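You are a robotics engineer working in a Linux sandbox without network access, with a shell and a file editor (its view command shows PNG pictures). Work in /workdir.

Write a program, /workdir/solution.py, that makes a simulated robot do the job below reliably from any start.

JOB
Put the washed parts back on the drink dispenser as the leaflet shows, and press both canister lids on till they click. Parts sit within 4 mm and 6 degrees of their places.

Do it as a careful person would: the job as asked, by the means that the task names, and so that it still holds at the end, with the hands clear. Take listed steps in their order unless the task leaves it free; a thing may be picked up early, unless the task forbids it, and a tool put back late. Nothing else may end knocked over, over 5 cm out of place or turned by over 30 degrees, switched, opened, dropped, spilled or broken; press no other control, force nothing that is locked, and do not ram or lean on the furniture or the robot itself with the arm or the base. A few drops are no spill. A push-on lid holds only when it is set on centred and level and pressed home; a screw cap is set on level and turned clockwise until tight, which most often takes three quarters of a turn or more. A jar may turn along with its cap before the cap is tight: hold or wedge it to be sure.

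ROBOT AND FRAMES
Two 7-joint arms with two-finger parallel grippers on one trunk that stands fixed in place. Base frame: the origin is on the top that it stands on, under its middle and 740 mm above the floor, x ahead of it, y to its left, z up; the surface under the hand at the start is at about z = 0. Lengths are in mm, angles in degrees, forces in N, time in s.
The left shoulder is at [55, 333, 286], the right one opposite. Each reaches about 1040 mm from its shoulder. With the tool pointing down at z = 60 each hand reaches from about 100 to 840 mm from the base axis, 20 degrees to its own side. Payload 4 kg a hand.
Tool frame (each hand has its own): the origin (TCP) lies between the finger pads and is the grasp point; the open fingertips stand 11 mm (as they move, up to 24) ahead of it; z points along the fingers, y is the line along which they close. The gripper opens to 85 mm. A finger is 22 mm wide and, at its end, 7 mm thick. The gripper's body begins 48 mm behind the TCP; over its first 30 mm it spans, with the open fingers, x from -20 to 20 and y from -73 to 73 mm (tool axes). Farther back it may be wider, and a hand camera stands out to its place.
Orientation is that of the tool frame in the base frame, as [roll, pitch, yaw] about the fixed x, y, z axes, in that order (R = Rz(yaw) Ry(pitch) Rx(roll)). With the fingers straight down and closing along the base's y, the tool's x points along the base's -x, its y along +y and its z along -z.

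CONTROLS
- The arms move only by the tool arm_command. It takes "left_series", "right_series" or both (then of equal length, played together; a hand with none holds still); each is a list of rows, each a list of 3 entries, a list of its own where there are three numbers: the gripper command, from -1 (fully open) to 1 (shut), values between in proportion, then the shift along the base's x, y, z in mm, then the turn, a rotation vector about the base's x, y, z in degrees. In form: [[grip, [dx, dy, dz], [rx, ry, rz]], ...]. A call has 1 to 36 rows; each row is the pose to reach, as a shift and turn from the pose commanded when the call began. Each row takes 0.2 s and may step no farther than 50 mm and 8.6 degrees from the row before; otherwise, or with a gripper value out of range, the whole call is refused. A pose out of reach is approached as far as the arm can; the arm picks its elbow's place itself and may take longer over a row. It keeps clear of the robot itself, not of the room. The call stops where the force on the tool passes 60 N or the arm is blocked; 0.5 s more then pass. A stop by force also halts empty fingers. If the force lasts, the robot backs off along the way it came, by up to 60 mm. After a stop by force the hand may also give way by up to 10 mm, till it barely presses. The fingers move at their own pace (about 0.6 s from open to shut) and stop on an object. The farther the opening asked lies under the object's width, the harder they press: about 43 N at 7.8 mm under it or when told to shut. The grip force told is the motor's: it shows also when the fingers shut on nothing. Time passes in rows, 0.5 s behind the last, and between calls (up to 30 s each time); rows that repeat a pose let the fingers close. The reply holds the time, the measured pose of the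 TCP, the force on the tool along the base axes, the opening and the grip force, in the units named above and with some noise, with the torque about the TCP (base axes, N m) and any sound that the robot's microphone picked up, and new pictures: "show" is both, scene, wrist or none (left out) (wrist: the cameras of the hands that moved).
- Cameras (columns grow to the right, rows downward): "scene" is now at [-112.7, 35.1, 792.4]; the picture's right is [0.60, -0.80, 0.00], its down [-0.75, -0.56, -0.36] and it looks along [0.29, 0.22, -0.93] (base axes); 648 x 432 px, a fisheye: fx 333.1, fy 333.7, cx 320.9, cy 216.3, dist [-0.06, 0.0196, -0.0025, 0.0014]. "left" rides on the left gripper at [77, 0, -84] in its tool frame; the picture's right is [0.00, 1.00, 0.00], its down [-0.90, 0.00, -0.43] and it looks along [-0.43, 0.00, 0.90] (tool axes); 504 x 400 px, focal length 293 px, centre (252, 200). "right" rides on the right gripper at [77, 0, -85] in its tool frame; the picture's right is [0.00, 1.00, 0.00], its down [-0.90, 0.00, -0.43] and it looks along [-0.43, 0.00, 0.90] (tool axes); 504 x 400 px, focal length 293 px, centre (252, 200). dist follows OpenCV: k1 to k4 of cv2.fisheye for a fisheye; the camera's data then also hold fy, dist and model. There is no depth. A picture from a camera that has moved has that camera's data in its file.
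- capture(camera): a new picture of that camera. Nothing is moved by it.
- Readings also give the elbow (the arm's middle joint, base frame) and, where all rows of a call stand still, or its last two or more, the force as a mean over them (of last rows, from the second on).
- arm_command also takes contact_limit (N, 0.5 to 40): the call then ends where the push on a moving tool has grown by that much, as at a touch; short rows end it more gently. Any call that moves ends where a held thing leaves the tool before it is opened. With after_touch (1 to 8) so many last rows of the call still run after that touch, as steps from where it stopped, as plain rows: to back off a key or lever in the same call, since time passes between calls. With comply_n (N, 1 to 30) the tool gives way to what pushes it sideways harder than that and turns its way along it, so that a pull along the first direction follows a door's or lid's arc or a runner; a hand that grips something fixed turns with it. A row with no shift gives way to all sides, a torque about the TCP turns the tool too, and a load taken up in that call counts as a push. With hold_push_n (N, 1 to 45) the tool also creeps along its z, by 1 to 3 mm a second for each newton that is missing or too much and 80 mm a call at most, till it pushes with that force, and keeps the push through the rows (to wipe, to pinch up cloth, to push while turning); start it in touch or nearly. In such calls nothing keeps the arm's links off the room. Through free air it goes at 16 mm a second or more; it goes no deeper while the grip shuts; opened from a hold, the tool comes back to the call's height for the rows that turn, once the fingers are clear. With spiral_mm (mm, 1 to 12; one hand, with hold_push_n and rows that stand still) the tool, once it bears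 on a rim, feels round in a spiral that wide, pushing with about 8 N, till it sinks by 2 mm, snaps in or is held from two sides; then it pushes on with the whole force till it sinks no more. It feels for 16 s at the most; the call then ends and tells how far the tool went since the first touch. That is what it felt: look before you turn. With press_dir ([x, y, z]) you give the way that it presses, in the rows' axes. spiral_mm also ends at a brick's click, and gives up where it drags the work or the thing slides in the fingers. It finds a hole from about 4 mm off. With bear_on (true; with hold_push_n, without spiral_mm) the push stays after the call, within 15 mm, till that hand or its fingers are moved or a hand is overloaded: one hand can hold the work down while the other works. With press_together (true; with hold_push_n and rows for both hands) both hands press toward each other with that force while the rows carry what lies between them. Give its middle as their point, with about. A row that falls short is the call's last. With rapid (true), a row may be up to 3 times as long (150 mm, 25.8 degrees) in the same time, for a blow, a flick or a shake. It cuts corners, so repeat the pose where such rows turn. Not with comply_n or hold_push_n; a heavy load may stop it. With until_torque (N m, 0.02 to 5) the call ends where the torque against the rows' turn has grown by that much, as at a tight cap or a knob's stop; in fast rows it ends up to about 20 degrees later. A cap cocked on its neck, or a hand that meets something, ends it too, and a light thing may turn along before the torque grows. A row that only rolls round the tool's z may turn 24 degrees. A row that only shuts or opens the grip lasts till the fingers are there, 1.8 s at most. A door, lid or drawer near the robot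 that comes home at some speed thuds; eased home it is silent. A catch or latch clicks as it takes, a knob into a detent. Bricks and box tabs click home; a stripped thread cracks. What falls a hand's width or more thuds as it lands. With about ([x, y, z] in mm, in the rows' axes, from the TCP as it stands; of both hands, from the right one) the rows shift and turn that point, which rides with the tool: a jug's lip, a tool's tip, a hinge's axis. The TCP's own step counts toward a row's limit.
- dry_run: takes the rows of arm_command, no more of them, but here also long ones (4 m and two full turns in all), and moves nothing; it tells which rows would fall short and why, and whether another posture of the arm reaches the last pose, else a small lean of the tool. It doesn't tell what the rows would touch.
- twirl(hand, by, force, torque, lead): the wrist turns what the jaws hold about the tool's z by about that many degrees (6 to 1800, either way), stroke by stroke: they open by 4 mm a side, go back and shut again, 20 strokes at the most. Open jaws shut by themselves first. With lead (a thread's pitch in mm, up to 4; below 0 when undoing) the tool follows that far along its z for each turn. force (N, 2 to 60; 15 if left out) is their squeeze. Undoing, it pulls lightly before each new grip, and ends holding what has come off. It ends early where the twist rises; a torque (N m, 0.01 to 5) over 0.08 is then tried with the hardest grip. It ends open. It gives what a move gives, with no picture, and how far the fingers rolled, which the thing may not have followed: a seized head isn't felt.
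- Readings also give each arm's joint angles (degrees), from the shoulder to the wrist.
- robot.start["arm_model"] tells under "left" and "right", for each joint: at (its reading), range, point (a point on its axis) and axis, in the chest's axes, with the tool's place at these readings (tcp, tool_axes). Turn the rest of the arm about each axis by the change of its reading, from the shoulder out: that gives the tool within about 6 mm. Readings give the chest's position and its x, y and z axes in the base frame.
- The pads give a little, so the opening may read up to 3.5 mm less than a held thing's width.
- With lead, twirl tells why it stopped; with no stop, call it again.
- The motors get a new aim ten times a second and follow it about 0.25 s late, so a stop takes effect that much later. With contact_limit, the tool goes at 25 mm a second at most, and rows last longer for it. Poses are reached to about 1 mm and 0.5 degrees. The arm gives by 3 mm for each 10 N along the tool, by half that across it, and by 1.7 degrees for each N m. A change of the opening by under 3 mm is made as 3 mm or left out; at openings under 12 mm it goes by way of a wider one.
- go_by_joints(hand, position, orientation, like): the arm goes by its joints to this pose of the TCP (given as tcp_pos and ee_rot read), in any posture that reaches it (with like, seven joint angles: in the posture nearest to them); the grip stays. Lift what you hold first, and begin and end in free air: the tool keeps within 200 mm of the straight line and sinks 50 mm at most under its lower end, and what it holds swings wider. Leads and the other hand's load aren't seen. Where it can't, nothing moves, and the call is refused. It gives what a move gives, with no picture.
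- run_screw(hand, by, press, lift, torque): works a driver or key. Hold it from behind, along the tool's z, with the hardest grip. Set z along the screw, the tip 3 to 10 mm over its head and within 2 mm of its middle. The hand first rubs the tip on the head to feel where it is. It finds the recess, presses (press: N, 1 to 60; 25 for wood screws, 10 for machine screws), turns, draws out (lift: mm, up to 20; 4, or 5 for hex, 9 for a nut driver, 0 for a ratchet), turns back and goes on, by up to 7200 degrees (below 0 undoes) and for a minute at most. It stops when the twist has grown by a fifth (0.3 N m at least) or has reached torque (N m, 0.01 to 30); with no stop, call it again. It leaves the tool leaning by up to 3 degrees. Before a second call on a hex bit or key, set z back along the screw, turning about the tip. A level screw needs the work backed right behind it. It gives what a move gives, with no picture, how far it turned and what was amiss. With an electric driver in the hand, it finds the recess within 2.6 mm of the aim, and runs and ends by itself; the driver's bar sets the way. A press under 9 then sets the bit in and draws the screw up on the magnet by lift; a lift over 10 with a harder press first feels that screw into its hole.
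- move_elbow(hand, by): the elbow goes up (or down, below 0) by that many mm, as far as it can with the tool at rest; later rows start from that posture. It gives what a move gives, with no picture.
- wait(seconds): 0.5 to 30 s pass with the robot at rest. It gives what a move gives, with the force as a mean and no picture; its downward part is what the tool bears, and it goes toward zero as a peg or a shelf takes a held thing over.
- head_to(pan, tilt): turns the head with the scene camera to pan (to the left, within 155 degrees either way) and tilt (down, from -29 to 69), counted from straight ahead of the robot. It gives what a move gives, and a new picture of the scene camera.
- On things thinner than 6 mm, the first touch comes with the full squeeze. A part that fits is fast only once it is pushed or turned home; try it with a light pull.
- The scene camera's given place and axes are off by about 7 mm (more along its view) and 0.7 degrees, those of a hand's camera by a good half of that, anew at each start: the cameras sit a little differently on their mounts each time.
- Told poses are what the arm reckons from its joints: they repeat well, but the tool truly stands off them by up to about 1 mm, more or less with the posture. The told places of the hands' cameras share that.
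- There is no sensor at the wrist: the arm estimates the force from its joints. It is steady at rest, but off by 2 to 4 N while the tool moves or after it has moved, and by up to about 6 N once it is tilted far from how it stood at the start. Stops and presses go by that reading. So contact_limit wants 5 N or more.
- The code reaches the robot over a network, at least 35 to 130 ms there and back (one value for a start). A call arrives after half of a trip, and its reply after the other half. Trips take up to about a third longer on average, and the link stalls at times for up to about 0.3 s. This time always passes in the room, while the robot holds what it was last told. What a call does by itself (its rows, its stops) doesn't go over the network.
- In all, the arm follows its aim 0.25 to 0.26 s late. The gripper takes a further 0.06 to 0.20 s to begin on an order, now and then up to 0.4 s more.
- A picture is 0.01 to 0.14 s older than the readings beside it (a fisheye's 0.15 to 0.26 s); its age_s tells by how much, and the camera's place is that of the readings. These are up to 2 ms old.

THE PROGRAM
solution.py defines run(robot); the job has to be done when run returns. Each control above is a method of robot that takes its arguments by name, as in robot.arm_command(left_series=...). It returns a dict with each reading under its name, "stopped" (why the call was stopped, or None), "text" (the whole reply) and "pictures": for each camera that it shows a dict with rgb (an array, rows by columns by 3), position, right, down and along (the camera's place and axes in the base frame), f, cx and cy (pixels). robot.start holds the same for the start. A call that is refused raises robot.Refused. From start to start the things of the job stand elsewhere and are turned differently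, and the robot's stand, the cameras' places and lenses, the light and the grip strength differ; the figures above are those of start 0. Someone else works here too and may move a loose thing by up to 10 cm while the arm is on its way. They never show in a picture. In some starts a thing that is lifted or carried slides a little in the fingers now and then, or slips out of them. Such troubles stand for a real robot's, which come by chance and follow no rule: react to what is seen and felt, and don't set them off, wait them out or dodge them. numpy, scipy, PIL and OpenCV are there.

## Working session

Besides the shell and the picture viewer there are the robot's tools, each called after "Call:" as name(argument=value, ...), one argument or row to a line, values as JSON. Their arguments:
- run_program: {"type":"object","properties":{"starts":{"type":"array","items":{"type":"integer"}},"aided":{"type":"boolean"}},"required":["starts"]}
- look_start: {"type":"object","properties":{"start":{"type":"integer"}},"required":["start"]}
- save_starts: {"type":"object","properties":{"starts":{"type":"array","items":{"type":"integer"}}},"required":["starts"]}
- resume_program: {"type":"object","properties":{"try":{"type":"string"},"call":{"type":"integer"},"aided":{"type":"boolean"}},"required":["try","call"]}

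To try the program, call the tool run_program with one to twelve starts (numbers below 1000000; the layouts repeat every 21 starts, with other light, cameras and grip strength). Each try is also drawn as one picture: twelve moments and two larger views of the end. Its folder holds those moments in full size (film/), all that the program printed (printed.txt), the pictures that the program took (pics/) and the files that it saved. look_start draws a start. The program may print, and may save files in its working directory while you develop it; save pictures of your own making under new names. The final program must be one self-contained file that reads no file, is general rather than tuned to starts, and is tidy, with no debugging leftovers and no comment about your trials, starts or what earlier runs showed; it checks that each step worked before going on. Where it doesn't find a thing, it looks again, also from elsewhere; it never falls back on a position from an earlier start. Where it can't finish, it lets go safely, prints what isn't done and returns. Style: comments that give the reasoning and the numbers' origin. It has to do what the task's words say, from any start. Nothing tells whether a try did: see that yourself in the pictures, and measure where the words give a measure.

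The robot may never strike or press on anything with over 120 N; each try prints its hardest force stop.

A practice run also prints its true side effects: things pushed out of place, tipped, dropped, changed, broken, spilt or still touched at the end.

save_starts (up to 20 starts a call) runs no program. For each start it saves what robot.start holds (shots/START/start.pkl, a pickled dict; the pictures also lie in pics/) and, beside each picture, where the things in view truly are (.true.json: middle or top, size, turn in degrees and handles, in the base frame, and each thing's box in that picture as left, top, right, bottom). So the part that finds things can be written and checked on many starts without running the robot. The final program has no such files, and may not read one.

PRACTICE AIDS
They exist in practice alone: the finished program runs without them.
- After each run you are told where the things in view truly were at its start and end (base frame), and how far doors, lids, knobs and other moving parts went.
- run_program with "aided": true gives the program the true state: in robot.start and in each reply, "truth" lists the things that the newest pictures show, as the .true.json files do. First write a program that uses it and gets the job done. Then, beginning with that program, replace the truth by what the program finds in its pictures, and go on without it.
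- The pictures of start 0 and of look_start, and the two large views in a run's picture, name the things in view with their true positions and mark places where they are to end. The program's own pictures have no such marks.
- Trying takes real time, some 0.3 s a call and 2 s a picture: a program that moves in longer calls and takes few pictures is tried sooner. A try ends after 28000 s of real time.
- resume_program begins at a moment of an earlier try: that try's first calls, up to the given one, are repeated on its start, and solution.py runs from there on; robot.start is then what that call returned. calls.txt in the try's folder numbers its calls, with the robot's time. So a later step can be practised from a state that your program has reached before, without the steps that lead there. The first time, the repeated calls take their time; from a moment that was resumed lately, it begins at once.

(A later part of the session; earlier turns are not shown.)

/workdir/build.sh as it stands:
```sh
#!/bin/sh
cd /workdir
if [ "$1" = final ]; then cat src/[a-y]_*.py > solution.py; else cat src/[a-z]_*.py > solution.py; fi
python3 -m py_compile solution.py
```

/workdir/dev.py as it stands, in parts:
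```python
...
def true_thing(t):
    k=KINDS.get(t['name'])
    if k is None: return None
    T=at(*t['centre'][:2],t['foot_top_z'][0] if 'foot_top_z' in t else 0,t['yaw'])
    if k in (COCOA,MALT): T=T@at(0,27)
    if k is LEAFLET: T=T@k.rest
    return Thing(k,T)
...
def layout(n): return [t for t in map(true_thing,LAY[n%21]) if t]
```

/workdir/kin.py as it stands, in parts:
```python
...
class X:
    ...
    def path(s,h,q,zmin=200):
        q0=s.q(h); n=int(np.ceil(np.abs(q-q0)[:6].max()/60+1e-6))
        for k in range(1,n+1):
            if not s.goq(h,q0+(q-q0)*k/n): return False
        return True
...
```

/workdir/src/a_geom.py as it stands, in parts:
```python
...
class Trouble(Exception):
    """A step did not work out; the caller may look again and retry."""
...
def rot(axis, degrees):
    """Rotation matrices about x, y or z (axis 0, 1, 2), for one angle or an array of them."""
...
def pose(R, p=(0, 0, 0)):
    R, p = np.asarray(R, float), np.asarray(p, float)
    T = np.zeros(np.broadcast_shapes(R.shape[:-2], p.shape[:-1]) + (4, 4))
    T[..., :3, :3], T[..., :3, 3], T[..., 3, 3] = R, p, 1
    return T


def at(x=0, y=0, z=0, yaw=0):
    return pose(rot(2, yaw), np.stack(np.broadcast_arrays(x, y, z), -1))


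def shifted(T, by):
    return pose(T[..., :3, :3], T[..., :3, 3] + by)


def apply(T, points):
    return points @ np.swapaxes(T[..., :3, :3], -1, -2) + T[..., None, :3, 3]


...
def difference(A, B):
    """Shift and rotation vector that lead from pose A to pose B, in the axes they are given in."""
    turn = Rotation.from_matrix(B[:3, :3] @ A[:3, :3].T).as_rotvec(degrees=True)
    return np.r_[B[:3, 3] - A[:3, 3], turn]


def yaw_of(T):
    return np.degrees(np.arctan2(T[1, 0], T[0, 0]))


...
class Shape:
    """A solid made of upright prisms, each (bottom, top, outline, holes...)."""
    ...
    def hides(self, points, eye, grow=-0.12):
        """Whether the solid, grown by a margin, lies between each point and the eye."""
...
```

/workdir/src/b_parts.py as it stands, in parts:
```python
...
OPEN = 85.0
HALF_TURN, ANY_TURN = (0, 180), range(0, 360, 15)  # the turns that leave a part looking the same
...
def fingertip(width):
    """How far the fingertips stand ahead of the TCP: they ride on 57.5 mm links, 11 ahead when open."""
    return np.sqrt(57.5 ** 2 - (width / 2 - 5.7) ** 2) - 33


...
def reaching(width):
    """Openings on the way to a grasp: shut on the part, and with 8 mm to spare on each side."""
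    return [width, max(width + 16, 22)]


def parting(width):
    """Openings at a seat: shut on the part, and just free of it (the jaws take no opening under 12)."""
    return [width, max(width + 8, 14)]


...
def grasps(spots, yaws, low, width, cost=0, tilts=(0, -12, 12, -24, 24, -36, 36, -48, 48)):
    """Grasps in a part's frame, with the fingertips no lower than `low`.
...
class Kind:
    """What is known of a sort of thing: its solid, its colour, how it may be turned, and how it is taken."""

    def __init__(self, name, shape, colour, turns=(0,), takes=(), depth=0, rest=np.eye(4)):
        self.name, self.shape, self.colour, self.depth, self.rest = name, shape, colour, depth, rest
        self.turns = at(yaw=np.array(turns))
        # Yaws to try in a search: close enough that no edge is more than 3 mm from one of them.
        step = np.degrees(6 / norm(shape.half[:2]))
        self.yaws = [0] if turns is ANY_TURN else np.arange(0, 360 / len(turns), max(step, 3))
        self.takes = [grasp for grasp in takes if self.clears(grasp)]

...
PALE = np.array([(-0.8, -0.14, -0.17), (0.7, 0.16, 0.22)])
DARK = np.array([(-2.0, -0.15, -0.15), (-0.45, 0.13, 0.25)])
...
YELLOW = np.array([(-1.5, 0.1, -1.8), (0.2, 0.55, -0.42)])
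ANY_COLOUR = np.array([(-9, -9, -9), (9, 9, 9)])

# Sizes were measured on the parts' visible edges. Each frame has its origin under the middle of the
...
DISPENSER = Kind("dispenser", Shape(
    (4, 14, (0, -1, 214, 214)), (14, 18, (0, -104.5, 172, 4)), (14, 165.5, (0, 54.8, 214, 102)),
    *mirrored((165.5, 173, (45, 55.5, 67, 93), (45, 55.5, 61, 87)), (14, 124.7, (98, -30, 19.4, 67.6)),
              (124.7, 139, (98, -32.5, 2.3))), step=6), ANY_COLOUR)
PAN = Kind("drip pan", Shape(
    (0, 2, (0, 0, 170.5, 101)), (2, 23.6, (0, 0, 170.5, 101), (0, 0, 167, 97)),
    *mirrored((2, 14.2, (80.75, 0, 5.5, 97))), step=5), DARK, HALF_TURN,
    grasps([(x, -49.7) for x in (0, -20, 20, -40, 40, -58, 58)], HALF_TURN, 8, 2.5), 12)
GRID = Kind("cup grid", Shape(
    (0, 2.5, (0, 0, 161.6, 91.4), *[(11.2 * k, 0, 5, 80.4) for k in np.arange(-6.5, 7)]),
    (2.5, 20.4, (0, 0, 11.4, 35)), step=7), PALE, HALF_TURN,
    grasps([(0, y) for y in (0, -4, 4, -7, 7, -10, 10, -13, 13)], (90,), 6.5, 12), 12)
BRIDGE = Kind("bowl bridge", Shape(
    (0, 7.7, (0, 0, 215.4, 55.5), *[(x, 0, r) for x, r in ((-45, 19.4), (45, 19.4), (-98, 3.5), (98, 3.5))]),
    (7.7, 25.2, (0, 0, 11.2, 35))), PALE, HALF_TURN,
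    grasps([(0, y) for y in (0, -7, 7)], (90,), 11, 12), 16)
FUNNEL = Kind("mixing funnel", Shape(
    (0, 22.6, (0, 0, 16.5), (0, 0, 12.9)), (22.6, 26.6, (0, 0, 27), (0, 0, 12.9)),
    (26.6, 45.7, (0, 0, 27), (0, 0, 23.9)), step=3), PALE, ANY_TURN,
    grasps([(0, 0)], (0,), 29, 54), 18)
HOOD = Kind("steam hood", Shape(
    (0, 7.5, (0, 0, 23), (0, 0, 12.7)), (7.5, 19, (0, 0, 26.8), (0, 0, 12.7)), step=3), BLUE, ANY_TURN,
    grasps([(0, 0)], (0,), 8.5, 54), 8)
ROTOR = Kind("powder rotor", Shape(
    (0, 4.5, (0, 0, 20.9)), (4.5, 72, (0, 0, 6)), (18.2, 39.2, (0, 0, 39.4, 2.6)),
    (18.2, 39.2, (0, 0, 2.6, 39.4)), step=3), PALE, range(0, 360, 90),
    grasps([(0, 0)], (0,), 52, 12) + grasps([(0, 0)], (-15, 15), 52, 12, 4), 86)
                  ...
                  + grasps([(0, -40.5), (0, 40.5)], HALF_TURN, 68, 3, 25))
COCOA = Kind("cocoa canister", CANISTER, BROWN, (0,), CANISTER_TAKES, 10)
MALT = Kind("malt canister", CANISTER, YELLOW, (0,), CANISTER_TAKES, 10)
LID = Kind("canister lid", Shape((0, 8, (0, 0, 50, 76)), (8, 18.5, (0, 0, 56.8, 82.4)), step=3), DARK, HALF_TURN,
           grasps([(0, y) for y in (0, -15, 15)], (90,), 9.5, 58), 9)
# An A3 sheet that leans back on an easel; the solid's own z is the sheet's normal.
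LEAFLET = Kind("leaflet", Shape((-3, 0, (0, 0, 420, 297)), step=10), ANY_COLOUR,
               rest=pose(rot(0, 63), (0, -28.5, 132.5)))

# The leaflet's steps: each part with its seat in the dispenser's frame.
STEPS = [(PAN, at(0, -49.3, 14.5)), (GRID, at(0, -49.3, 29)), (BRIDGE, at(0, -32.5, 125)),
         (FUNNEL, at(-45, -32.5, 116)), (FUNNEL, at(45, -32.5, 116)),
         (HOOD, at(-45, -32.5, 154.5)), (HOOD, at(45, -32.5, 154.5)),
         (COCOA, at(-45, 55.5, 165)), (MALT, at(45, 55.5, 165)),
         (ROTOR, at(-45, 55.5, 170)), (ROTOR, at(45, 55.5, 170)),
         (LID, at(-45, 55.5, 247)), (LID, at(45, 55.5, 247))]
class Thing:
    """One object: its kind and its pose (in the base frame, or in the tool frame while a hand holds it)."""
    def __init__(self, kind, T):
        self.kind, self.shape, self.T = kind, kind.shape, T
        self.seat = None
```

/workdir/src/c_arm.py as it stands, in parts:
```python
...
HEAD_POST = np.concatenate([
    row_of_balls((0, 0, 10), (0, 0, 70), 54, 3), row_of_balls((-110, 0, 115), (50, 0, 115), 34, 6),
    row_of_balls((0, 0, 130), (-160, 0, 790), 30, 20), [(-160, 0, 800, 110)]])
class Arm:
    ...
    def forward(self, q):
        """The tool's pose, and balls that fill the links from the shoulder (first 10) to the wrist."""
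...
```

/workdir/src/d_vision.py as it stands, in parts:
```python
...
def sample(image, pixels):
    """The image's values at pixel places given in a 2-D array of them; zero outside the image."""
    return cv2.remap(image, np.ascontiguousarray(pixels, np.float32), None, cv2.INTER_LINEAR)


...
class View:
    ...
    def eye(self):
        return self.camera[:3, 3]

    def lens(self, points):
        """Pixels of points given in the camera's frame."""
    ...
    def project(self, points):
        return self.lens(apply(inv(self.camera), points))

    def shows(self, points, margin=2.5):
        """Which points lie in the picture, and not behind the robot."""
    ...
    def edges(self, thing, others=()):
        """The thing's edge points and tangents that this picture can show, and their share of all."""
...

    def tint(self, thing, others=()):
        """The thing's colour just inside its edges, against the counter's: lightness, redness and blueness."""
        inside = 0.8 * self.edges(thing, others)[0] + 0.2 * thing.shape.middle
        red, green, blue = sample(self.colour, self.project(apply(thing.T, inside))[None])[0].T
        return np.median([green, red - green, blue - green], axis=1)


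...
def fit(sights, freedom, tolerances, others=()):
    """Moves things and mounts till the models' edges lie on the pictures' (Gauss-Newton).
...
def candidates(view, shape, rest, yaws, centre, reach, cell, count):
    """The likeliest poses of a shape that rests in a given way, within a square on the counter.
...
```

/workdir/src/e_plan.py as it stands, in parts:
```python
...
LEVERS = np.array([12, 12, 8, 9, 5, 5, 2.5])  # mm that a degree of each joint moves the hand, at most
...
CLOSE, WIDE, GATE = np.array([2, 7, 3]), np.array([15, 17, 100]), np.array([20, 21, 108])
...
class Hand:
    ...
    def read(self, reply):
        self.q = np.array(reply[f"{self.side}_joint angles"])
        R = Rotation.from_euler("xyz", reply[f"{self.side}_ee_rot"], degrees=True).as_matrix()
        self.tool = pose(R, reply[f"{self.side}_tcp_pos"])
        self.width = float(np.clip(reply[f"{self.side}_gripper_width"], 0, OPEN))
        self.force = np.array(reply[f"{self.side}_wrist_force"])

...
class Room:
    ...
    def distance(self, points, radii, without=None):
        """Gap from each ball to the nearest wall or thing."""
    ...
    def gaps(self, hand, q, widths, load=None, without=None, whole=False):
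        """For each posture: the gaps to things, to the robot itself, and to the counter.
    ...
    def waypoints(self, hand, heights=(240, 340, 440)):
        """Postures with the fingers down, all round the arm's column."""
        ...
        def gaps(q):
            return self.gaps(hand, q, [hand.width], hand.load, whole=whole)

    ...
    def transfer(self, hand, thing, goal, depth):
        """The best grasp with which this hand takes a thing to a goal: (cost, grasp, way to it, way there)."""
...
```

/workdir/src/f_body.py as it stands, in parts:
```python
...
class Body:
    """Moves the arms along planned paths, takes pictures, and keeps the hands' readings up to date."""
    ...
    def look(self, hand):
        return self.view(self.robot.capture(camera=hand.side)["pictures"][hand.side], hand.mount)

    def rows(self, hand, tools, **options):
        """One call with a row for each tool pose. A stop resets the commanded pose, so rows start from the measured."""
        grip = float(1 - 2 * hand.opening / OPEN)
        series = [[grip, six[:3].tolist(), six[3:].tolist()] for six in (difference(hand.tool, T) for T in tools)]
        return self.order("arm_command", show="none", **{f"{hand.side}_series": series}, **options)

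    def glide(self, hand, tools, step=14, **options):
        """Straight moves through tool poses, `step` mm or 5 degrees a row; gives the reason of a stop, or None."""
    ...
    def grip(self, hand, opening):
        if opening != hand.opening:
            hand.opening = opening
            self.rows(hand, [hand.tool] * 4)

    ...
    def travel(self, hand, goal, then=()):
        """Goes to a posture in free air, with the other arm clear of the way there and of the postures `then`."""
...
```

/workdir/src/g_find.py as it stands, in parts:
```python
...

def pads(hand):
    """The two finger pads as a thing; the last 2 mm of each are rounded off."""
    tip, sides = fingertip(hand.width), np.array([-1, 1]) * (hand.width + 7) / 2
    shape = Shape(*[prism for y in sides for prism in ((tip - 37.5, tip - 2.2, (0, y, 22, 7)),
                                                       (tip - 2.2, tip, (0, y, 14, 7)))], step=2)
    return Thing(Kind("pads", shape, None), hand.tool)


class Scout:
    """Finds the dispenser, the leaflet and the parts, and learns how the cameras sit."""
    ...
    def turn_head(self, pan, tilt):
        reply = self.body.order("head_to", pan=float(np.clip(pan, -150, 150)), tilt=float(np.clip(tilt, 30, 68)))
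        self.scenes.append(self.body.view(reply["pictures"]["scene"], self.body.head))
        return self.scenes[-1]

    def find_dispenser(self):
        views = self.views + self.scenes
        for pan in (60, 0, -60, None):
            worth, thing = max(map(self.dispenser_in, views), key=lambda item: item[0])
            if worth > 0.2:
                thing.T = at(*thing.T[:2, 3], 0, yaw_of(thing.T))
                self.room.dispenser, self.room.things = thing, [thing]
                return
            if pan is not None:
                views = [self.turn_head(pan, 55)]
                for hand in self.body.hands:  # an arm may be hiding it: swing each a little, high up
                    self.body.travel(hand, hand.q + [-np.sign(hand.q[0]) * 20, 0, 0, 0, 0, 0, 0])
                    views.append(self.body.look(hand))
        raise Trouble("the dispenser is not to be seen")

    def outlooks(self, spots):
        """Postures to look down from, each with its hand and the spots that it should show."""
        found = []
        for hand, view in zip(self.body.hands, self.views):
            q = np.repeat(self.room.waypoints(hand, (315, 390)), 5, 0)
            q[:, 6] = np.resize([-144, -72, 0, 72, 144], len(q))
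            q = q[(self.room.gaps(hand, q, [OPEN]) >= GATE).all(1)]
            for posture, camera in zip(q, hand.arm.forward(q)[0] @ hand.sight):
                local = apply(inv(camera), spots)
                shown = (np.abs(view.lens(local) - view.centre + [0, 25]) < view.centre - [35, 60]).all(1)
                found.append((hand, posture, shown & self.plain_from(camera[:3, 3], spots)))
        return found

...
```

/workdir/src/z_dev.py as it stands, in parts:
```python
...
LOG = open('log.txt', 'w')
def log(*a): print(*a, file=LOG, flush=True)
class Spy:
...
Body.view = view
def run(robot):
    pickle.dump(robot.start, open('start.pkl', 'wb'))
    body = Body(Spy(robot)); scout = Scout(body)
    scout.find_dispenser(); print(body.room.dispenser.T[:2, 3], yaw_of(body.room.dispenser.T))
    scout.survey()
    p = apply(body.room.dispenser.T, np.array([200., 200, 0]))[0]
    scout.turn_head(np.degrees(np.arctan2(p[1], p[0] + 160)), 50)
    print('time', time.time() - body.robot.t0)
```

View /workdir/v/a.png

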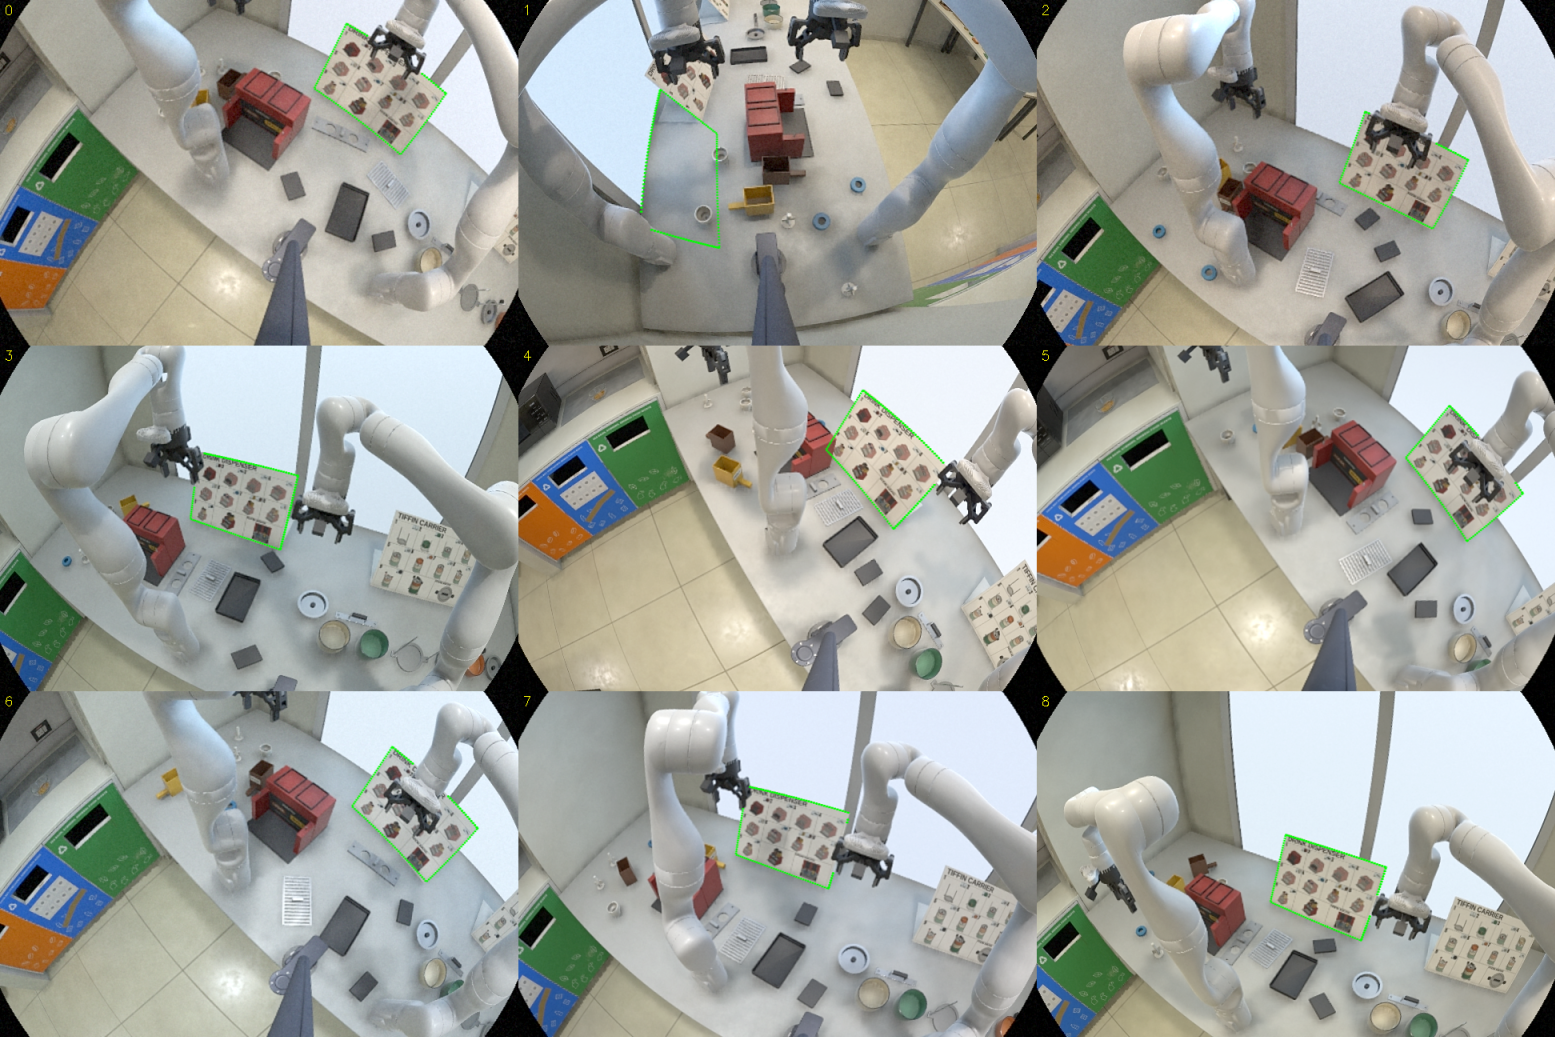

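```bash
cd /workdir; python3 - <<'E'
s=open('/workdir/src/b_parts.py').read()
s=s.replace('''    def __init__(self, name, shape, colour, turns=(0,), takes=(), depth=0, rest=np.eye(4)):
        self.name, self.shape, self.colour, self.depth, self.rest = name, shape, colour, depth, rest
''','''    def __init__(self, name, shape, colour=None, least=0.4, turns=(0,), takes=(), depth=0):
        self.name, self.shape, self.colour, self.least, self.depth = name, shape, colour, least, depth
''')
s=s.replace('''ANY_COLOUR = np.array([(-9, -9, -9), (9, 9, 9)])
''','')
s=s.replace('step=6), ANY_COLOUR)','step=6))')
s=s.replace('step=5), DARK, HALF_TURN','step=5), DARK, 0.42, HALF_TURN')
s=s.replace('step=7), PALE, HALF_TURN','step=7), PALE, 0.45, HALF_TURN')
s=s.replace('35))), PALE, HALF_TURN','35))), PALE, 0.34, HALF_TURN')
s=s.replace('PALE, ANY_TURN','PALE, 0.3, ANY_TURN')
s=s.replace('BLUE, ANY_TURN','BLUE, 0.4, ANY_TURN')
s=s.replace('PALE, range(0, 360, 90)','PALE, 0.27, range(0, 360, 90)')
s=s.replace('BROWN, (0,)','BROWN, 0.35, (0,)').replace('YELLOW, (0,)','YELLOW, 0.35, (0,)')
s=s.replace('''LID = Kind("canister lid", Shape((0, 8, (0, 0, 50, 76)), (8, 18.5, (0, 0, 56.8, 82.4)), step=3), DARK, HALF_TURN,
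           grasps(''','''LID = Kind("canister lid", Shape(
    (0, 8, (0, 0, 50, 76)), (8, 18.5, (0, 0, 56.8, 82.4)), step=3), DARK, 0.48, HALF_TURN,
    grasps(''')
s=s.replace('''LEAFLET = Kind("leaflet", Shape((-3, 0, (0, 0, 420, 297)), step=10), ANY_COLOUR,
               rest=pose(rot(0, 63), (0, -28.5, 132.5)))
''','''LEAFLET = Kind("leaflet", Shape((-3, 0, (0, 0, 420, 297)), step=10))
EASEL = pose(rot(0, 63), (0, -28.5, 132.5))
''')
s=s.replace('''        self.seat = None
''','''        self.seat = None

    def overlaps(self, other):
        return any(a.shape.distance(apply(inv(a.T) @ b.T, b.shape.hull)).min() < 2
                   for a, b in ((self, other), (other, self)))
''')
open('/workdir/src/b_parts.py','w').write(s)
s=open('/workdir/dev.py').read().replace('T=T@k.rest','T=T@EASEL'); open('/workdir/dev.py','w').write(s)

s=open('/workdir/src/g_find.py').read()
i=s.index('    def outlooks(')
s=s[:i]+'''    def leaflet_in(self, view):
        """The best fit of a sheet that faces the front and is full of print, with its worth."""
        D, found = self.room.dispenser, [(0, None)]
        sheet = np.array(list(itertools.product(range(-190, 191, 10), range(-130, 131, 10), [0])))
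        for centre in apply(D.T, np.array([(x, 330, 0) for x in (-300, 0, 300, 600)])):
            for _, T in candidates(view, LEAFLET.shape, EASEL, yaw_of(D.T) + np.arange(-30, 31, 3), centre[:2], 160, 8, 3):
                thing = Thing(LEAFLET, T)
                fit([(thing, view)], {thing: [10, 6, 10, 1, 3, 3]}, [4, 3, 3, 2, 2, 1.5], [D])
                support, share = view.support(thing, [D])
                face = apply(thing.T, sheet)
                face = face[view.shows(face)]
                if share > 0.6 and len(face) and not thing.overlaps(D):
                    found.append((support * norm(sample(view.lines, view.project(face)[None]), axis=2).mean(), thing))
        return max(found, key=lambda item: item[0])

    def find_leaflet(self):
        """The leaflet's easel is only an obstacle; the head camera shows it whole unless an arm is in front."""
        x, y, _ = apply(self.room.dispenser.T, np.array([150, 250, 0]))[0] - HEAD_POST[-1, :3]
        for turn in range(5):
            view = self.turn_head(np.degrees(np.arctan2(y, x)), 50) if turn else self.scenes[0]
            if view.support(self.room.dispenser)[1] > 0.3:
                fit([(self.room.dispenser, view)], {view.mount: [5, 5, 8, 0.6, 0.6, 0.6]}, [4, 3, 3, 2, 2, 1.5])
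            worth, thing = self.leaflet_in(view)
            if worth > 0.17:
                sights = [(thing, view) for view in [view] + self.views if view.support(thing)[1] > 0.2]
                fit(sights, {thing: [10, 6, 10, 1, 2, 2]}, [6, 4, 4, 3, 2, 2], self.room.things)
                self.room.things.append(thing)
                return
            if turn:
                self.swing_arms()

    def sightings(self, view, kinds, centres, reach, known):
        """Parts that the picture bears out on the counter round some centres, each with its worth."""
        found = []
        for kind, centre in itertools.product(kinds, centres):
            for score, T in candidates(view, kind.shape, np.eye(4), kind.yaws, centre[:2], reach, 3, 3):
                thing = Thing(kind, T)
                if score > 0.12 and view.support(thing, known)[1] > 0.55 and view.has_colour(thing, known):
                    fit([(thing, view)], {thing: ON_COUNTER}, [3, 2, 1.5, 1], known)
                    support, share = view.support(thing, known)
                    if support > kind.least and not any(map(thing.overlaps, known)):
                        found.append(((support - kind.least) * share ** 2 * len(kind.shape.points) ** 0.5, thing))
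        return found

    def missing(self, things):
        """The kinds of which `things` has too few, once for each part."""
        kinds = [kind for kind, _ in STEPS]
        for thing in things:
            if thing.kind in kinds:
                kinds.remove(thing.kind)
        return kinds

    def outlooks(self, spots):
        """Postures to look down from, each with its hand and the spots that it should show."""
        found = []
        for hand, view in zip(self.body.hands, self.views):
            q = np.repeat(self.room.waypoints(hand, (315, 390)), 5, 0)
            q[:, 6] = np.resize([-144, -72, 0, 72, 144], len(q))
            q = q[(self.room.gaps(hand, q, [OPEN]) >= GATE).all(1)]
            for posture, camera in zip(q, hand.arm.forward(q)[0] @ hand.sight):
                local = apply(inv(camera), spots)  # the fingers fill the picture's lower corners
                shown = (np.abs(view.lens(local) - view.centre + [0, 30]) < view.centre - [35, 65]).all(1)
                found.append((hand, posture, shown & self.plain_from(camera[:3, 3], spots)))
        return found

    def plain_from(self, eye, spots):
        """Which spots are near enough to an eye for small parts to show, and not behind the dispenser."""
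        into = inv(self.room.dispenser.T)
        behind = DISPENSER.shape.hides(apply(into, spots), apply(into, eye)[0], 15)
        return (norm(spots - eye, axis=1) < 600) & ~behind

    def survey(self, views=(), near=None):
        """Looks over the counter till no part is missing: all of it, or from a place `near` outward."""
        D, known = self.room.dispenser, list(self.room.things)
        spots = np.array(list(itertools.product(range(-580, 661, 40), range(-300, 341, 40), [10])), float)
        spots = apply(D.T, spots[DISPENSER.shape.distance(spots) > 30])
        feet = np.array([(0, 0, 0)] + [hand.arm.shoulder for hand in self.body.hands])
        spots = spots[norm((spots[:, None] - feet)[..., :2], axis=2).min(1) > 90]
        tiles = apply(D.T, np.array(list(itertools.product(range(-500, 601, 180), range(-250, 301, 180), [10]))))
        want = np.ones(len(spots)) if near is None else 0.02 + np.exp(-norm(spots - near, axis=1) / 80)
        unseen, outlooks, sightings, views = np.full(len(spots), near is None), self.outlooks(spots), [], list(views)
        for turn in range(30):
            if turn == len(views):
                worth = [want[shown].sum() / (5000 + np.abs(q - hand.q) @ LEVERS) for hand, q, shown in outlooks]
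                hand, q, shown = outlooks.pop(int(np.argmax(worth)))
                want[shown] *= 0.5
                self.body.travel(hand, q)
                self.body.grip(hand, OPEN)
                views.append(self.body.look(hand))
            view = views[turn]
            shown = view.shows(spots, 20) & self.plain_from(view.eye, spots)
            want[shown] *= 0.2
            unseen[shown] = False
            centres = [tile for tile in tiles if (norm(spots[shown] - tile, axis=1) < 150).any()]
            sightings += self.sightings(view, dict.fromkeys(self.missing(known)), centres, 96, known)
            things = list(known)
            for _, thing in sorted(sightings, key=lambda item: -item[0]):
                if thing.kind in self.missing(things) and not any(map(thing.overlaps, things)):
                    things.append(thing)
            if not self.missing(things) and unseen.mean() < 0.06:
                break
        self.room.things = things
        return views

    def calibrate(self):
        """Fits the hand cameras' mounts and all things together, to every picture taken so far."""
        things = self.room.things
        sights = [(thing, view) for thing in things for view in self.views
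                  if np.prod(view.support(thing, things)) > 0.4 * thing.kind.least]
        freedom = {thing: ON_COUNTER for thing in things}
        freedom.update({hand.mount: self.MOUNT_FREEDOM for hand in self.body.hands})
        fit(sights + self.pad_sights, freedom, [4, 3, 3, 2, 2, 1.5, 1.5, 1, 1], things)

    def find_all(self):
        self.find_dispenser()
        self.views = self.survey(self.views)
        self.calibrate()
        self.find_leaflet()
        self.room.floor = 0

    def refresh(self, view, wanted):
        """Measures the loose parts in a close picture anew, and tells whether the wanted one is in sight."""
        things, seen = self.room.things, False
        for thing in things:
            if thing.kind.takes and thing.seat is None and (thing is wanted or view.support(thing, things)[1] > 0.7):
                others = [other for other in things if other is not thing]
                trial = Thing(thing.kind, thing.T)
                fit([(trial, view)], {trial: ON_COUNTER}, [6, 4, 3, 2, 1.5, 1.5], others)
                found = [trial] if view.support(trial, others)[0] > thing.kind.least else []
                if not found or thing is wanted:  # it may have been moved by a hand's width
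                    found += [new for _, new in self.sightings(view, [thing.kind], [thing.T[:, 3]], 110, others)]
                if found:
                    thing.T = max(found, key=lambda new: view.support(new, others)[0]).T
                    seen |= thing is wanted
        return seen


'''
s=s.replace('''                views = [self.turn_head(pan, 55)]
                for hand in self.body.hands:  # an arm may be hiding it: swing each a little, high up
                    self.body.travel(hand, hand.q + [-np.sign(hand.q[0]) * 20, 0, 0, 0, 0, 0, 0])
                    views.append(self.body.look(hand))
''','''                self.swing_arms()
                views = [self.turn_head(pan, 55)] + [self.body.look(hand) for hand in self.body.hands]
''')
s=s.replace('''    def find_dispenser(self):
''','''    def swing_arms(self):
        """Turns each arm outward, high above the counter, as it may be hiding something."""
        for hand in self.body.hands:
            spots = self.room.waypoints(hand, [440])
            spots = spots[(self.room.gaps(hand, spots, [OPEN], whole=True) >= GATE).all(1)]
            wish = hand.q - [np.sign(hand.arm.shoulder[1]) * 35, 0, 0, 0, 0, 0, 0]
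            self.body.travel(hand, spots[np.argmin(np.abs(spots - wish) @ LEVERS)])

    def find_dispenser(self):
''')
s=s.replace('''def pads(hand):''','''ON_COUNTER = [4, 4, 0, 0, 0, 3]  # the freedom of a thing that stands on the counter


def pads(hand):''').replace('Kind("pads", shape, None)','Kind("pads", shape)')
open('/workdir/src/g_find.py','w').write(s)
s=open('/workdir/src/d_vision.py').read()
s=s.replace('''    def tint(self, thing, others=()):
        """The thing's colour just inside its edges, against the counter's: lightness, redness and blueness."""
''','''    def has_colour(self, thing, others=()):
        """Whether the picture has the colour of the thing's kind just inside its edges."""
''').replace('''        return np.median([green, red - green, blue - green], axis=1)
''','''        tint = np.median([green, red - green, blue - green], axis=1)
        return (thing.kind.colour[0] < tint).all() and (tint < thing.kind.colour[1]).all()
''')
open('/workdir/src/d_vision.py','w').write(s)
E
cat > src/h_job.py <<'E'
# ---------------------------------------------------------------------------------- the job

Plan = namedtuple("Plan", "cost hand thing grasp take put")
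TOUCH = 8  # N: a stop at this push is clear of the arm's 2 to 4 N of force error, and harms nothing


def nearest_turn(kind, goal, T):
    """Of the poses in which a part looks as it does at `goal`, the one nearest to pose T."""
    return min(goal @ kind.turns, key=lambda turned: norm(difference(T, turned)[3:]))


class Job:
    """Takes the leaflet's steps one by one."""

    def __init__(self, robot):
        self.body = Body(robot)
        self.room, self.scout = self.body.room, Scout(self.body)

    def plan(self, things, goal, depth):
        plans = [Plan(found[0], hand, thing, *found[1:]) for thing in things for hand in self.body.hands
                 for found in [self.room.transfer(hand, thing, goal, depth)] if found]
        return min(plans, key=lambda plan: plan.cost, default=None)

    def take(self, plan):
        """Picks the part up and brings it out into free air."""
        body, hand, thing, grasp, way = self.body, plan.hand, plan.thing, plan.grasp, plan.take
        planned = thing.T
        body.travel(hand, way.joints[-1], way.joints)
        body.grip(hand, reaching(grasp.width)[1])
        if not self.scout.refresh(body.look(hand), thing):
            self.room.things.remove(thing)
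            raise Trouble(f"the {thing.kind.name} is not where it was")
        moved = difference(planned, nearest_turn(thing.kind, thing.T, planned))
        if norm(moved[:3]) > 5 or norm(moved[3:]) > 5:
            raise Trouble(f"the {thing.kind.name} has been moved")
        tools = nearest_turn(thing.kind, thing.T, planned) @ inv(planned) @ np.array(way.tools)
        stopped = body.glide(hand, tools[::-1], contact_limit=TOUCH)
        if stopped:
            raise Trouble(f"the hand touched something on its way to the {thing.kind.name}")
        body.grip(hand, 0)
        if not grasp.width - 4 < hand.width < grasp.width + 3 or hand.width < 0.8:
            raise Trouble(f"the fingers did not close on the {thing.kind.name}")
        self.room.things.remove(thing)
        hand.load = Thing(thing.kind, inv(grasp.tool))
        stopped = body.glide(hand, tools[1:])
        if stopped:
            raise Trouble(f"lifting the {thing.kind.name} {stopped}")

    def measure(self, hand, beneath):
        """One picture shows the held part and what it goes on; errors of the camera then cancel."""
        view, load = self.body.look(hand), hand.load
        tool = view.told @ inv(hand.sight)
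        part = Thing(load.kind, tool @ load.T)
        closing = load.T[1, :3] ** 2  # the jaws fix all but sliding between them and turning about their line
        freedom = {part: [*(3 - 2.7 * closing), *(0.7 + 3 * closing)]}
        freedom.update({thing: [1, 1, 0.5, 0.1, 0.1, 0.3] for thing in beneath})
        things = self.room.things + [part]
        fit([(thing, view) for thing in freedom], freedom, [10, 6, 4, 3, 2, 2, 1.5, 1.5, 1.5], things)
        load.T = inv(tool) @ part.T
        return view.support(part, things)[0]

    def put(self, plan, seat):
        """Sets the held part into its seat and lets go."""
        body, hand, way, kind = self.body, plan.hand, plan.put, plan.thing.kind
        D, load = self.room.dispenser, hand.load
        base = [thing for thing in self.room.things if thing.kind in BASES.get(kind, ())
                and thing.seat is not None and abs(thing.seat[0, 3] - seat[0, 3]) < 50]
        beneath = [D] + base

        def target():
            goal = beneath[-1].T @ inv(beneath[-1].seat) @ seat if base else D.T @ seat
            goal = at(*goal[:3, 3], yaw_of(D.T if kind in (FUNNEL, HOOD) else goal))
            return nearest_turn(kind, goal, way.tools[0] @ load.T) @ inv(load.T)

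        body.travel(hand, way.joints[-1], way.joints)
        self.measure(hand, beneath)
        tools = target() @ inv(way.tools[0]) @ np.array(way.tools)
        above = [T for T in tools[::-1] if T[2, 3] > tools[0][2, 3] + kind.depth + 4]
        stopped = body.glide(hand, above + [shifted(tools[0], (0, 0, kind.depth + 4))], contact_limit=TOUCH)
        for _ in range(3):
            self.measure(hand, beneath)
            hover = shifted(target(), (0, 0, kind.depth + 4))
            off = difference(hand.tool, hover)
            if norm(off[:2]) < 1.5 and norm(off[3:]) < 1:
                break
            body.glide(hand, [hover], contact_limit=TOUCH)
        body.glide(hand, [shifted(hover, (0, 0, -2)), shifted(target(), (0, 0, -3))], step=4, contact_limit=TOUCH)
        left = hand.tool[2, 3] - target()[2, 3]
        print(kind.name, "left", left)
        thing = Thing(kind, hand.tool @ load.T)
        body.grip(hand, parting(plan.grasp.width)[1])
        hand.load = None
        thing.T, thing.seat = nearest_turn(kind, thing.T, D.T), seat
        self.room.things.append(thing)
        tools = hand.tool @ inv(way.tools[0]) @ np.array(way.tools)
        if kind is LID:
            self.press(hand, thing)
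        body.glide(hand, tools[1:] if kind is not LID else tools[3:])
        view = body.look(hand)
        freedom = {thing: [2, 2, 1, 1, 1, 2]}
        fit([(thing, view)], freedom, [6, 4, 3, 2, 1.5, 1.5], self.room.things)
        print("   sits", difference(seat, inv(D.T) @ thing.T), view.support(thing, self.room.things))

    def press(self, hand, lid):
        body = self.body
        body.glide(hand, [shifted(hand.tool, (0, 0, 30))])
        body.grip(hand, 0)
        R = hand.tool[:3, :3]
        corner = R @ [-11 * np.sign(R[2, 0]) * (abs(R[2, 0]) > 0.1), 0, fingertip(0)]
        touch = pose(R, apply(lid.T, np.array([0, 0, 18.5]))[0] - corner)
        body.glide(hand, [shifted(touch, (0, 0, 6))])
        body.glide(hand, [shifted(touch, (0, 0, -4))], step=3, contact_limit=TOUCH)
        reply = body.rows(hand, [hand.tool] * 12, hold_push_n=36, press_dir=[0, 0, -1])
        print(reply["text"])
        body.glide(hand, [shifted(touch, (0, 0, 15))])

    def step(self, kind, seat):
        for _ in range(5):
            try:
                things = [thing for thing in self.room.things if thing.kind is kind and thing.seat is None]
                if not things:
                    self.scout.survey(near=self.room.dispenser.T[:3, 3])
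                    continue
                plan = self.plan(things, self.room.dispenser.T @ seat, kind.depth)
                if plan is None:
                    print("no plan", kind.name)
                    return
                self.take(plan)
                self.put(plan, seat)
                return
            except Trouble as trouble:
                print(trouble)
                if any(hand.load for hand in self.body.hands):
                    raise


BASES = {GRID: [PAN], FUNNEL: [BRIDGE], HOOD: [FUNNEL], ROTOR: [COCOA, MALT], LID: [COCOA, MALT]}


def run(robot):
    job = Job(robot)
    job.scout.find_all()
    for kind, seat in STEPS:
        job.step(kind, seat)
E
python3 - <<'E'
s=open('/workdir/src/z_dev.py').read()
s=s[:s.index('def run(robot)')]+'''_print = print
def print(*a, **k):
    if 'file' in k: return _print(*a, **k)
    _print(*a); _print('>>', *a, file=LOG, flush=True)
def true_pose(t):
    T = at(*t['centre'][:2], t.get('foot_top_z', [0])[0], t['yaw'])
    return T @ at(0, 27) if t['name'] in ('cocoa canister', 'malt canister') else T
def versus(robot, thing, T=None):
    T = thing.T if T is None else T
    c = [t for t in robot.truth or [] if t['name'].endswith(thing.kind.name)]
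    if not c: return None
    t = min(c, key=lambda t: norm(true_pose(t)[:3, 3] - T[:3, 3]))
    return difference(nearest_turn(thing.kind, true_pose(t), T), T)[[0, 1, 2, 5]], t['tilt']
def wrap(cls, name, after):
    f = getattr(cls, name)
    def g(self, *a, **k):
        t0 = time.time(); r = f(self, *a, **k); after(self, r, time.time() - t0, *a); return r
    setattr(cls, name, g)
wrap(Scout, 'leaflet_in', lambda s, r, dt, *a: log('leaflet', r[0], r[1] and r[1].T[:3, 3]))
wrap(Scout, 'sightings', lambda s, r, dt, *a: log(f'sightings {dt:.1f}s', [(t.kind.name.split()[-1], round(float(w), 1), t.T[:2, 3].round().tolist()) for w, t in r]))
wrap(Scout, 'find_all', lambda s, r, dt: log('FOUND', *[f'\\n   {t.kind.name} {t.T[:3, 3]} {yaw_of(t.T):.1f}' for t in s.room.things], *[difference(np.eye(4), h.mount.T).round(2).tolist() for h in s.body.hands]))
wrap(Scout, 'refresh', lambda s, r, dt, v, t: log(f'refresh {dt:.1f}s', r, t.kind.name, t.T[:3, 3], np.array(v.support(t, s.room.things)).round(2).tolist(), versus(s.body.robot, t)))
wrap(Job, 'plan', lambda s, r, dt, *a: log(f'PLAN {dt:.1f}s', r and (r.hand.side, r.thing.kind.name, round(float(r.cost)), r.grasp.tool[:3, 3], r.grasp.tool[:3, 2].round(2).tolist(), r.take.joints[0], r.put.joints[0])))
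wrap(Job, 'measure', lambda s, r, dt, h, b: log(f'measure {dt:.1f}s sup {r:.2f} in hand', inv(h.load.T)[:3, 3], Rotation.from_matrix(h.load.T[:3, :3]).as_euler('zxy', degrees=True), 'err', versus(s.body.robot, h.load, h.tool @ h.load.T), *[(t.kind.name, t.T[:3, 3], round(float(yaw_of(t.T)), 1), versus(s.body.robot, t)) for t in b]))
_run = run
def run(robot):
    pickle.dump(robot.start, open('start.pkl', 'wb'))
    _run(Spy(robot))
'''
open('/workdir/src/z_dev.py','w').write(s)
E
./build.sh; cat > /tmp/t10.py <<'E'
__import__('sys').path.insert(0,'/workdir')
from dev import *
class R: 
    def __init__(s,st): s.start=st
for s in range(21):
    st=pickle.load(open(f'shots/{s}/start.pkl','rb')); b=Body(R(st)); sc=Scout(b); sc.find_dispenser(); v=sc.scenes[0]; D=b.room.dispenser
    if v.support(D)[1]>.3: fit([(D,v)],{v.mount:[5,5,8,.6,.6,.6]},[4,3,3,2,2,1.5])
    w,t=sc.leaflet_in(v); L=[u for u in layout(s) if u.kind is LEAFLET]
    print(s,round(w,2),difference(L[0].T,t.T)[:3].round() if L and t else '',end=' | ')
E
python3 /tmp/t10.py
```

```text
0 0.09 [13.  3.  2.] | 1 0.04  | 2 0.1 [8. 1. 1.] | 3 0.14  | 4 0.13 [ -1. -11.   3.] | 5 0.15 [ 3. 24.  0.] | 6 0.12 [12. -2. -1.] | 7 0.16 [ -7. -19.  10.] | 8 0.17  | 9 0.15 [11.  5.  4.] | 10 0.12 [6. 4. 3.] | 11 0.11 [-4. -7.  1.] | 12 0.12 [-2. -5.  3.] | 13 0.14 [-8. -3.  1.] | 14 0.12 [ 8. -2.  2.] | 15 0.1 [ 5. -1.  3.] | 16 0.13  | 17 0.12 [-9. -3.  2.] | 18 0.13 [ 6. -0.  5.] | 19 0.17 [3. 1. 5.] | 20 0.12 [ 6. -1. -1.] | 
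```

```bash
cd /workdir; sed -i 's/if worth > 0.17:/if worth > 0.08:/' src/g_find.py; ./build.sh
```

```text
(no output)
```

Call:
run_program(
  starts=[0],
  aided=true,
)

```text
start 0: the program ran to its end; ended at 613 s after 244 calls; force stops 1, the hardest at 60 N; side effects: none; picture: runs/012_start0/film.png
truly, at the start (base frame, mm): drip pan middle [199.0, -92.0, 12.0], turned 12.0 degrees; cup grid middle [376.0, -175.0, 11.0], turned -105.0 degrees; bowl bridge middle [435.0, 66.0, 13.0], turned 101.0 degrees; mixing funnel middle [475.0, 389.0, 23.0], turned -139.0 degrees; steam hood middle [229.0, 833.0, 10.0], turned -103.0 degrees; cocoa canister middle [366.0, 490.0, 45.0], turned 93.0 degrees; powder rotor middle [349.0, 664.0, 37.0], turned 2.0 degrees; mixing funnel middle [121.0, 616.0, 23.0], turned -30.0 degrees; steam hood middle [258.0, 656.0, 10.0], turned -124.0 degrees; malt canister middle [185.0, 498.0, 45.0], turned -52.0 degrees; powder rotor middle [407.0, 593.0, 37.0], turned 117.0 degrees; canister lid middle [165.0, 101.0, 10.0], turned -37.0 degrees; canister lid middle [189.0, -250.0, 10.0], turned 43.0 degrees; leaflet middle [625.0, 37.0, 133.0], turned -96.0 degrees; drink dispenser middle [270.0, 300.0, 87.0], turned -90.0 degrees
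truly, at the end (base frame, mm): drip pan middle [218.0, 299.0, 24.0], turned -90.0 degrees; cup grid middle [376.0, -175.0, 11.0], turned -105.0 degrees; bowl bridge middle [237.0, 299.0, 138.0], turned 90.0 degrees; mixing funnel middle [235.0, 343.0, 136.0], turned -80.0 degrees; steam hood middle [235.0, 252.0, 143.0], turned -134.0 degrees; cocoa canister middle [299.0, 344.0, 210.0], turned -90.0 degrees; powder rotor middle [324.0, 253.0, 207.0], turned -90.0 degrees; mixing funnel middle [121.0, 616.0, 23.0], turned -30.0 degrees; steam hood middle [236.0, 341.0, 161.0], turned -123.0 degrees; malt canister middle [297.0, 254.0, 210.0], turned -90.0 degrees; powder rotor middle [326.0, 345.0, 207.0], turned 178.0 degrees; canister lid middle [324.0, 254.0, 258.0], turned -89.0 degrees; canister lid middle [326.0, 347.0, 262.0], turned 87.0 degrees; drink dispenser middle [270.0, 300.0, 87.0], turned -90.0 degrees; leaflet middle [625.0, 37.0, 133.0], turned -96.0 degrees
87
   sits [ 5.6 -0.1 13.9 -0.4  1.2 -2.7] (np.float64(0.4705466404659706), np.float64(0.8388888888888889))
powder rotor left 2.7215866414484537
   sits [ 1.1 -1.3  2.7 -0.3  0.1  0. ] (np.float64(0.39585828566510484), np.float64(0.7213930348258707))
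canister lid left 8.153841261997968
time: 560.4
left_tcp_pos: [326.6, 342.5, 294.8]
left_ee_rot: [-179.6, 0.0, 0.6]
left_wrist_force: [0.5, -0.8, 1.8]
left_mean force: [-1.91, -2.02, 22.39]
left_torque: [-0.07, 0.29, 0.01]
left_gripper_width: 0.0
left_grasp_force: 31.3
left_joint angles: [-1.1, -4.2, 1.3, 113.0, 0.5, 71.2, 1.6]
left_elbow: [28.9, 334.9, 704.9]
right_tcp_pos: [296.0, -793.5, 439.9]
right_ee_rot: [179.9, -0.2, -137.8]
right_wrist_force: [-0.4, -0.7, -2.1]
right_mean force: [-0.36, -0.61, -1.23]
right_torque: [0.16, -0.13, 0.17]
right_gripper_width: 20.0
right_grasp_force: 0.1
right_joint angles: [-62.8, 32.4, 0.7, 37.4, -0.2, 110.3, -74.5]
right_elbow: [158.0, -532.9, 641.0]
left joints allow a turn about the tool's z of: [170.0, -180.0]
chest position: [-0.1, 0.1, 285.9]
chest axes: [[1.0, 0.0, 0.0], [0.0, 1.0, 0.0], [0.0, 0.0, 1.0]]
head pan, tilt: [36.7, 68.8]
stops so far: 1, the hardest at 60 N
stopped in row 6 (left hand): the force on the tool passed its limit at 60 N (the readings are from after the stop); the commanded pose is now the measured one
   sits [-1.9  0.5  7.  -0.1 -0.3 -0.9] (np.float64(0.35380209829582304), np.float64(0.7394957983193278))
canister lid left 1.4249695877458066
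time: 611.2
left_tcp_pos: [295.5, 793.9, 240.4]
left_ee_rot: [179.8, 0.0, 61.3]
left_wrist_force: [1.0, -0.7, -0.2]
left_mean force: [0.97, -0.69, -0.17]
left_torque: [0.17, 0.2, -0.1]
left_gripper_width: 0.0
left_grasp_force: 31.5
left_joint angles: [-63.5, 31.6, -0.3, 75.9, 0.0, 72.6, 1.9]
left_elbow: [154.1, 529.9, 643.9]
right_tcp_pos: [328.8, 254.4, 292.5]
right_ee_rot: [-179.0, -14.6, 0.4]
right_wrist_force: [-3.4, -7.5, 36.2]
right_mean force: [-3.29, -7.25, 30.47]
right_torque: [0.08, 0.19, 0.19]
right_gripper_width: 0.0
right_grasp_force: 32.9
right_joint angles: [72.1, 44.5, 1.4, 44.3, 12.5, 85.5, -71.0]
right_elbow: [156.0, -51.2, 586.1]
right joints allow a turn about the tool's z of: [120.0, -260.0]
chest position: [-0.2, 0.0, 285.9]
chest axes: [[1.0, 0.0, 0.0004], [0.0, 1.0, 0.0003], [-0.0004, -0.0003, 1.0]]
head pan, tilt: [36.7, 68.8]
heard: snap
stops so far: 1, the hardest at 60 N
   sits [ 1.1  0.1  0.9 -0.8  0.   0.6] (np.float64(0.7288333660140757), np.float64(0.6050420168067226))
```

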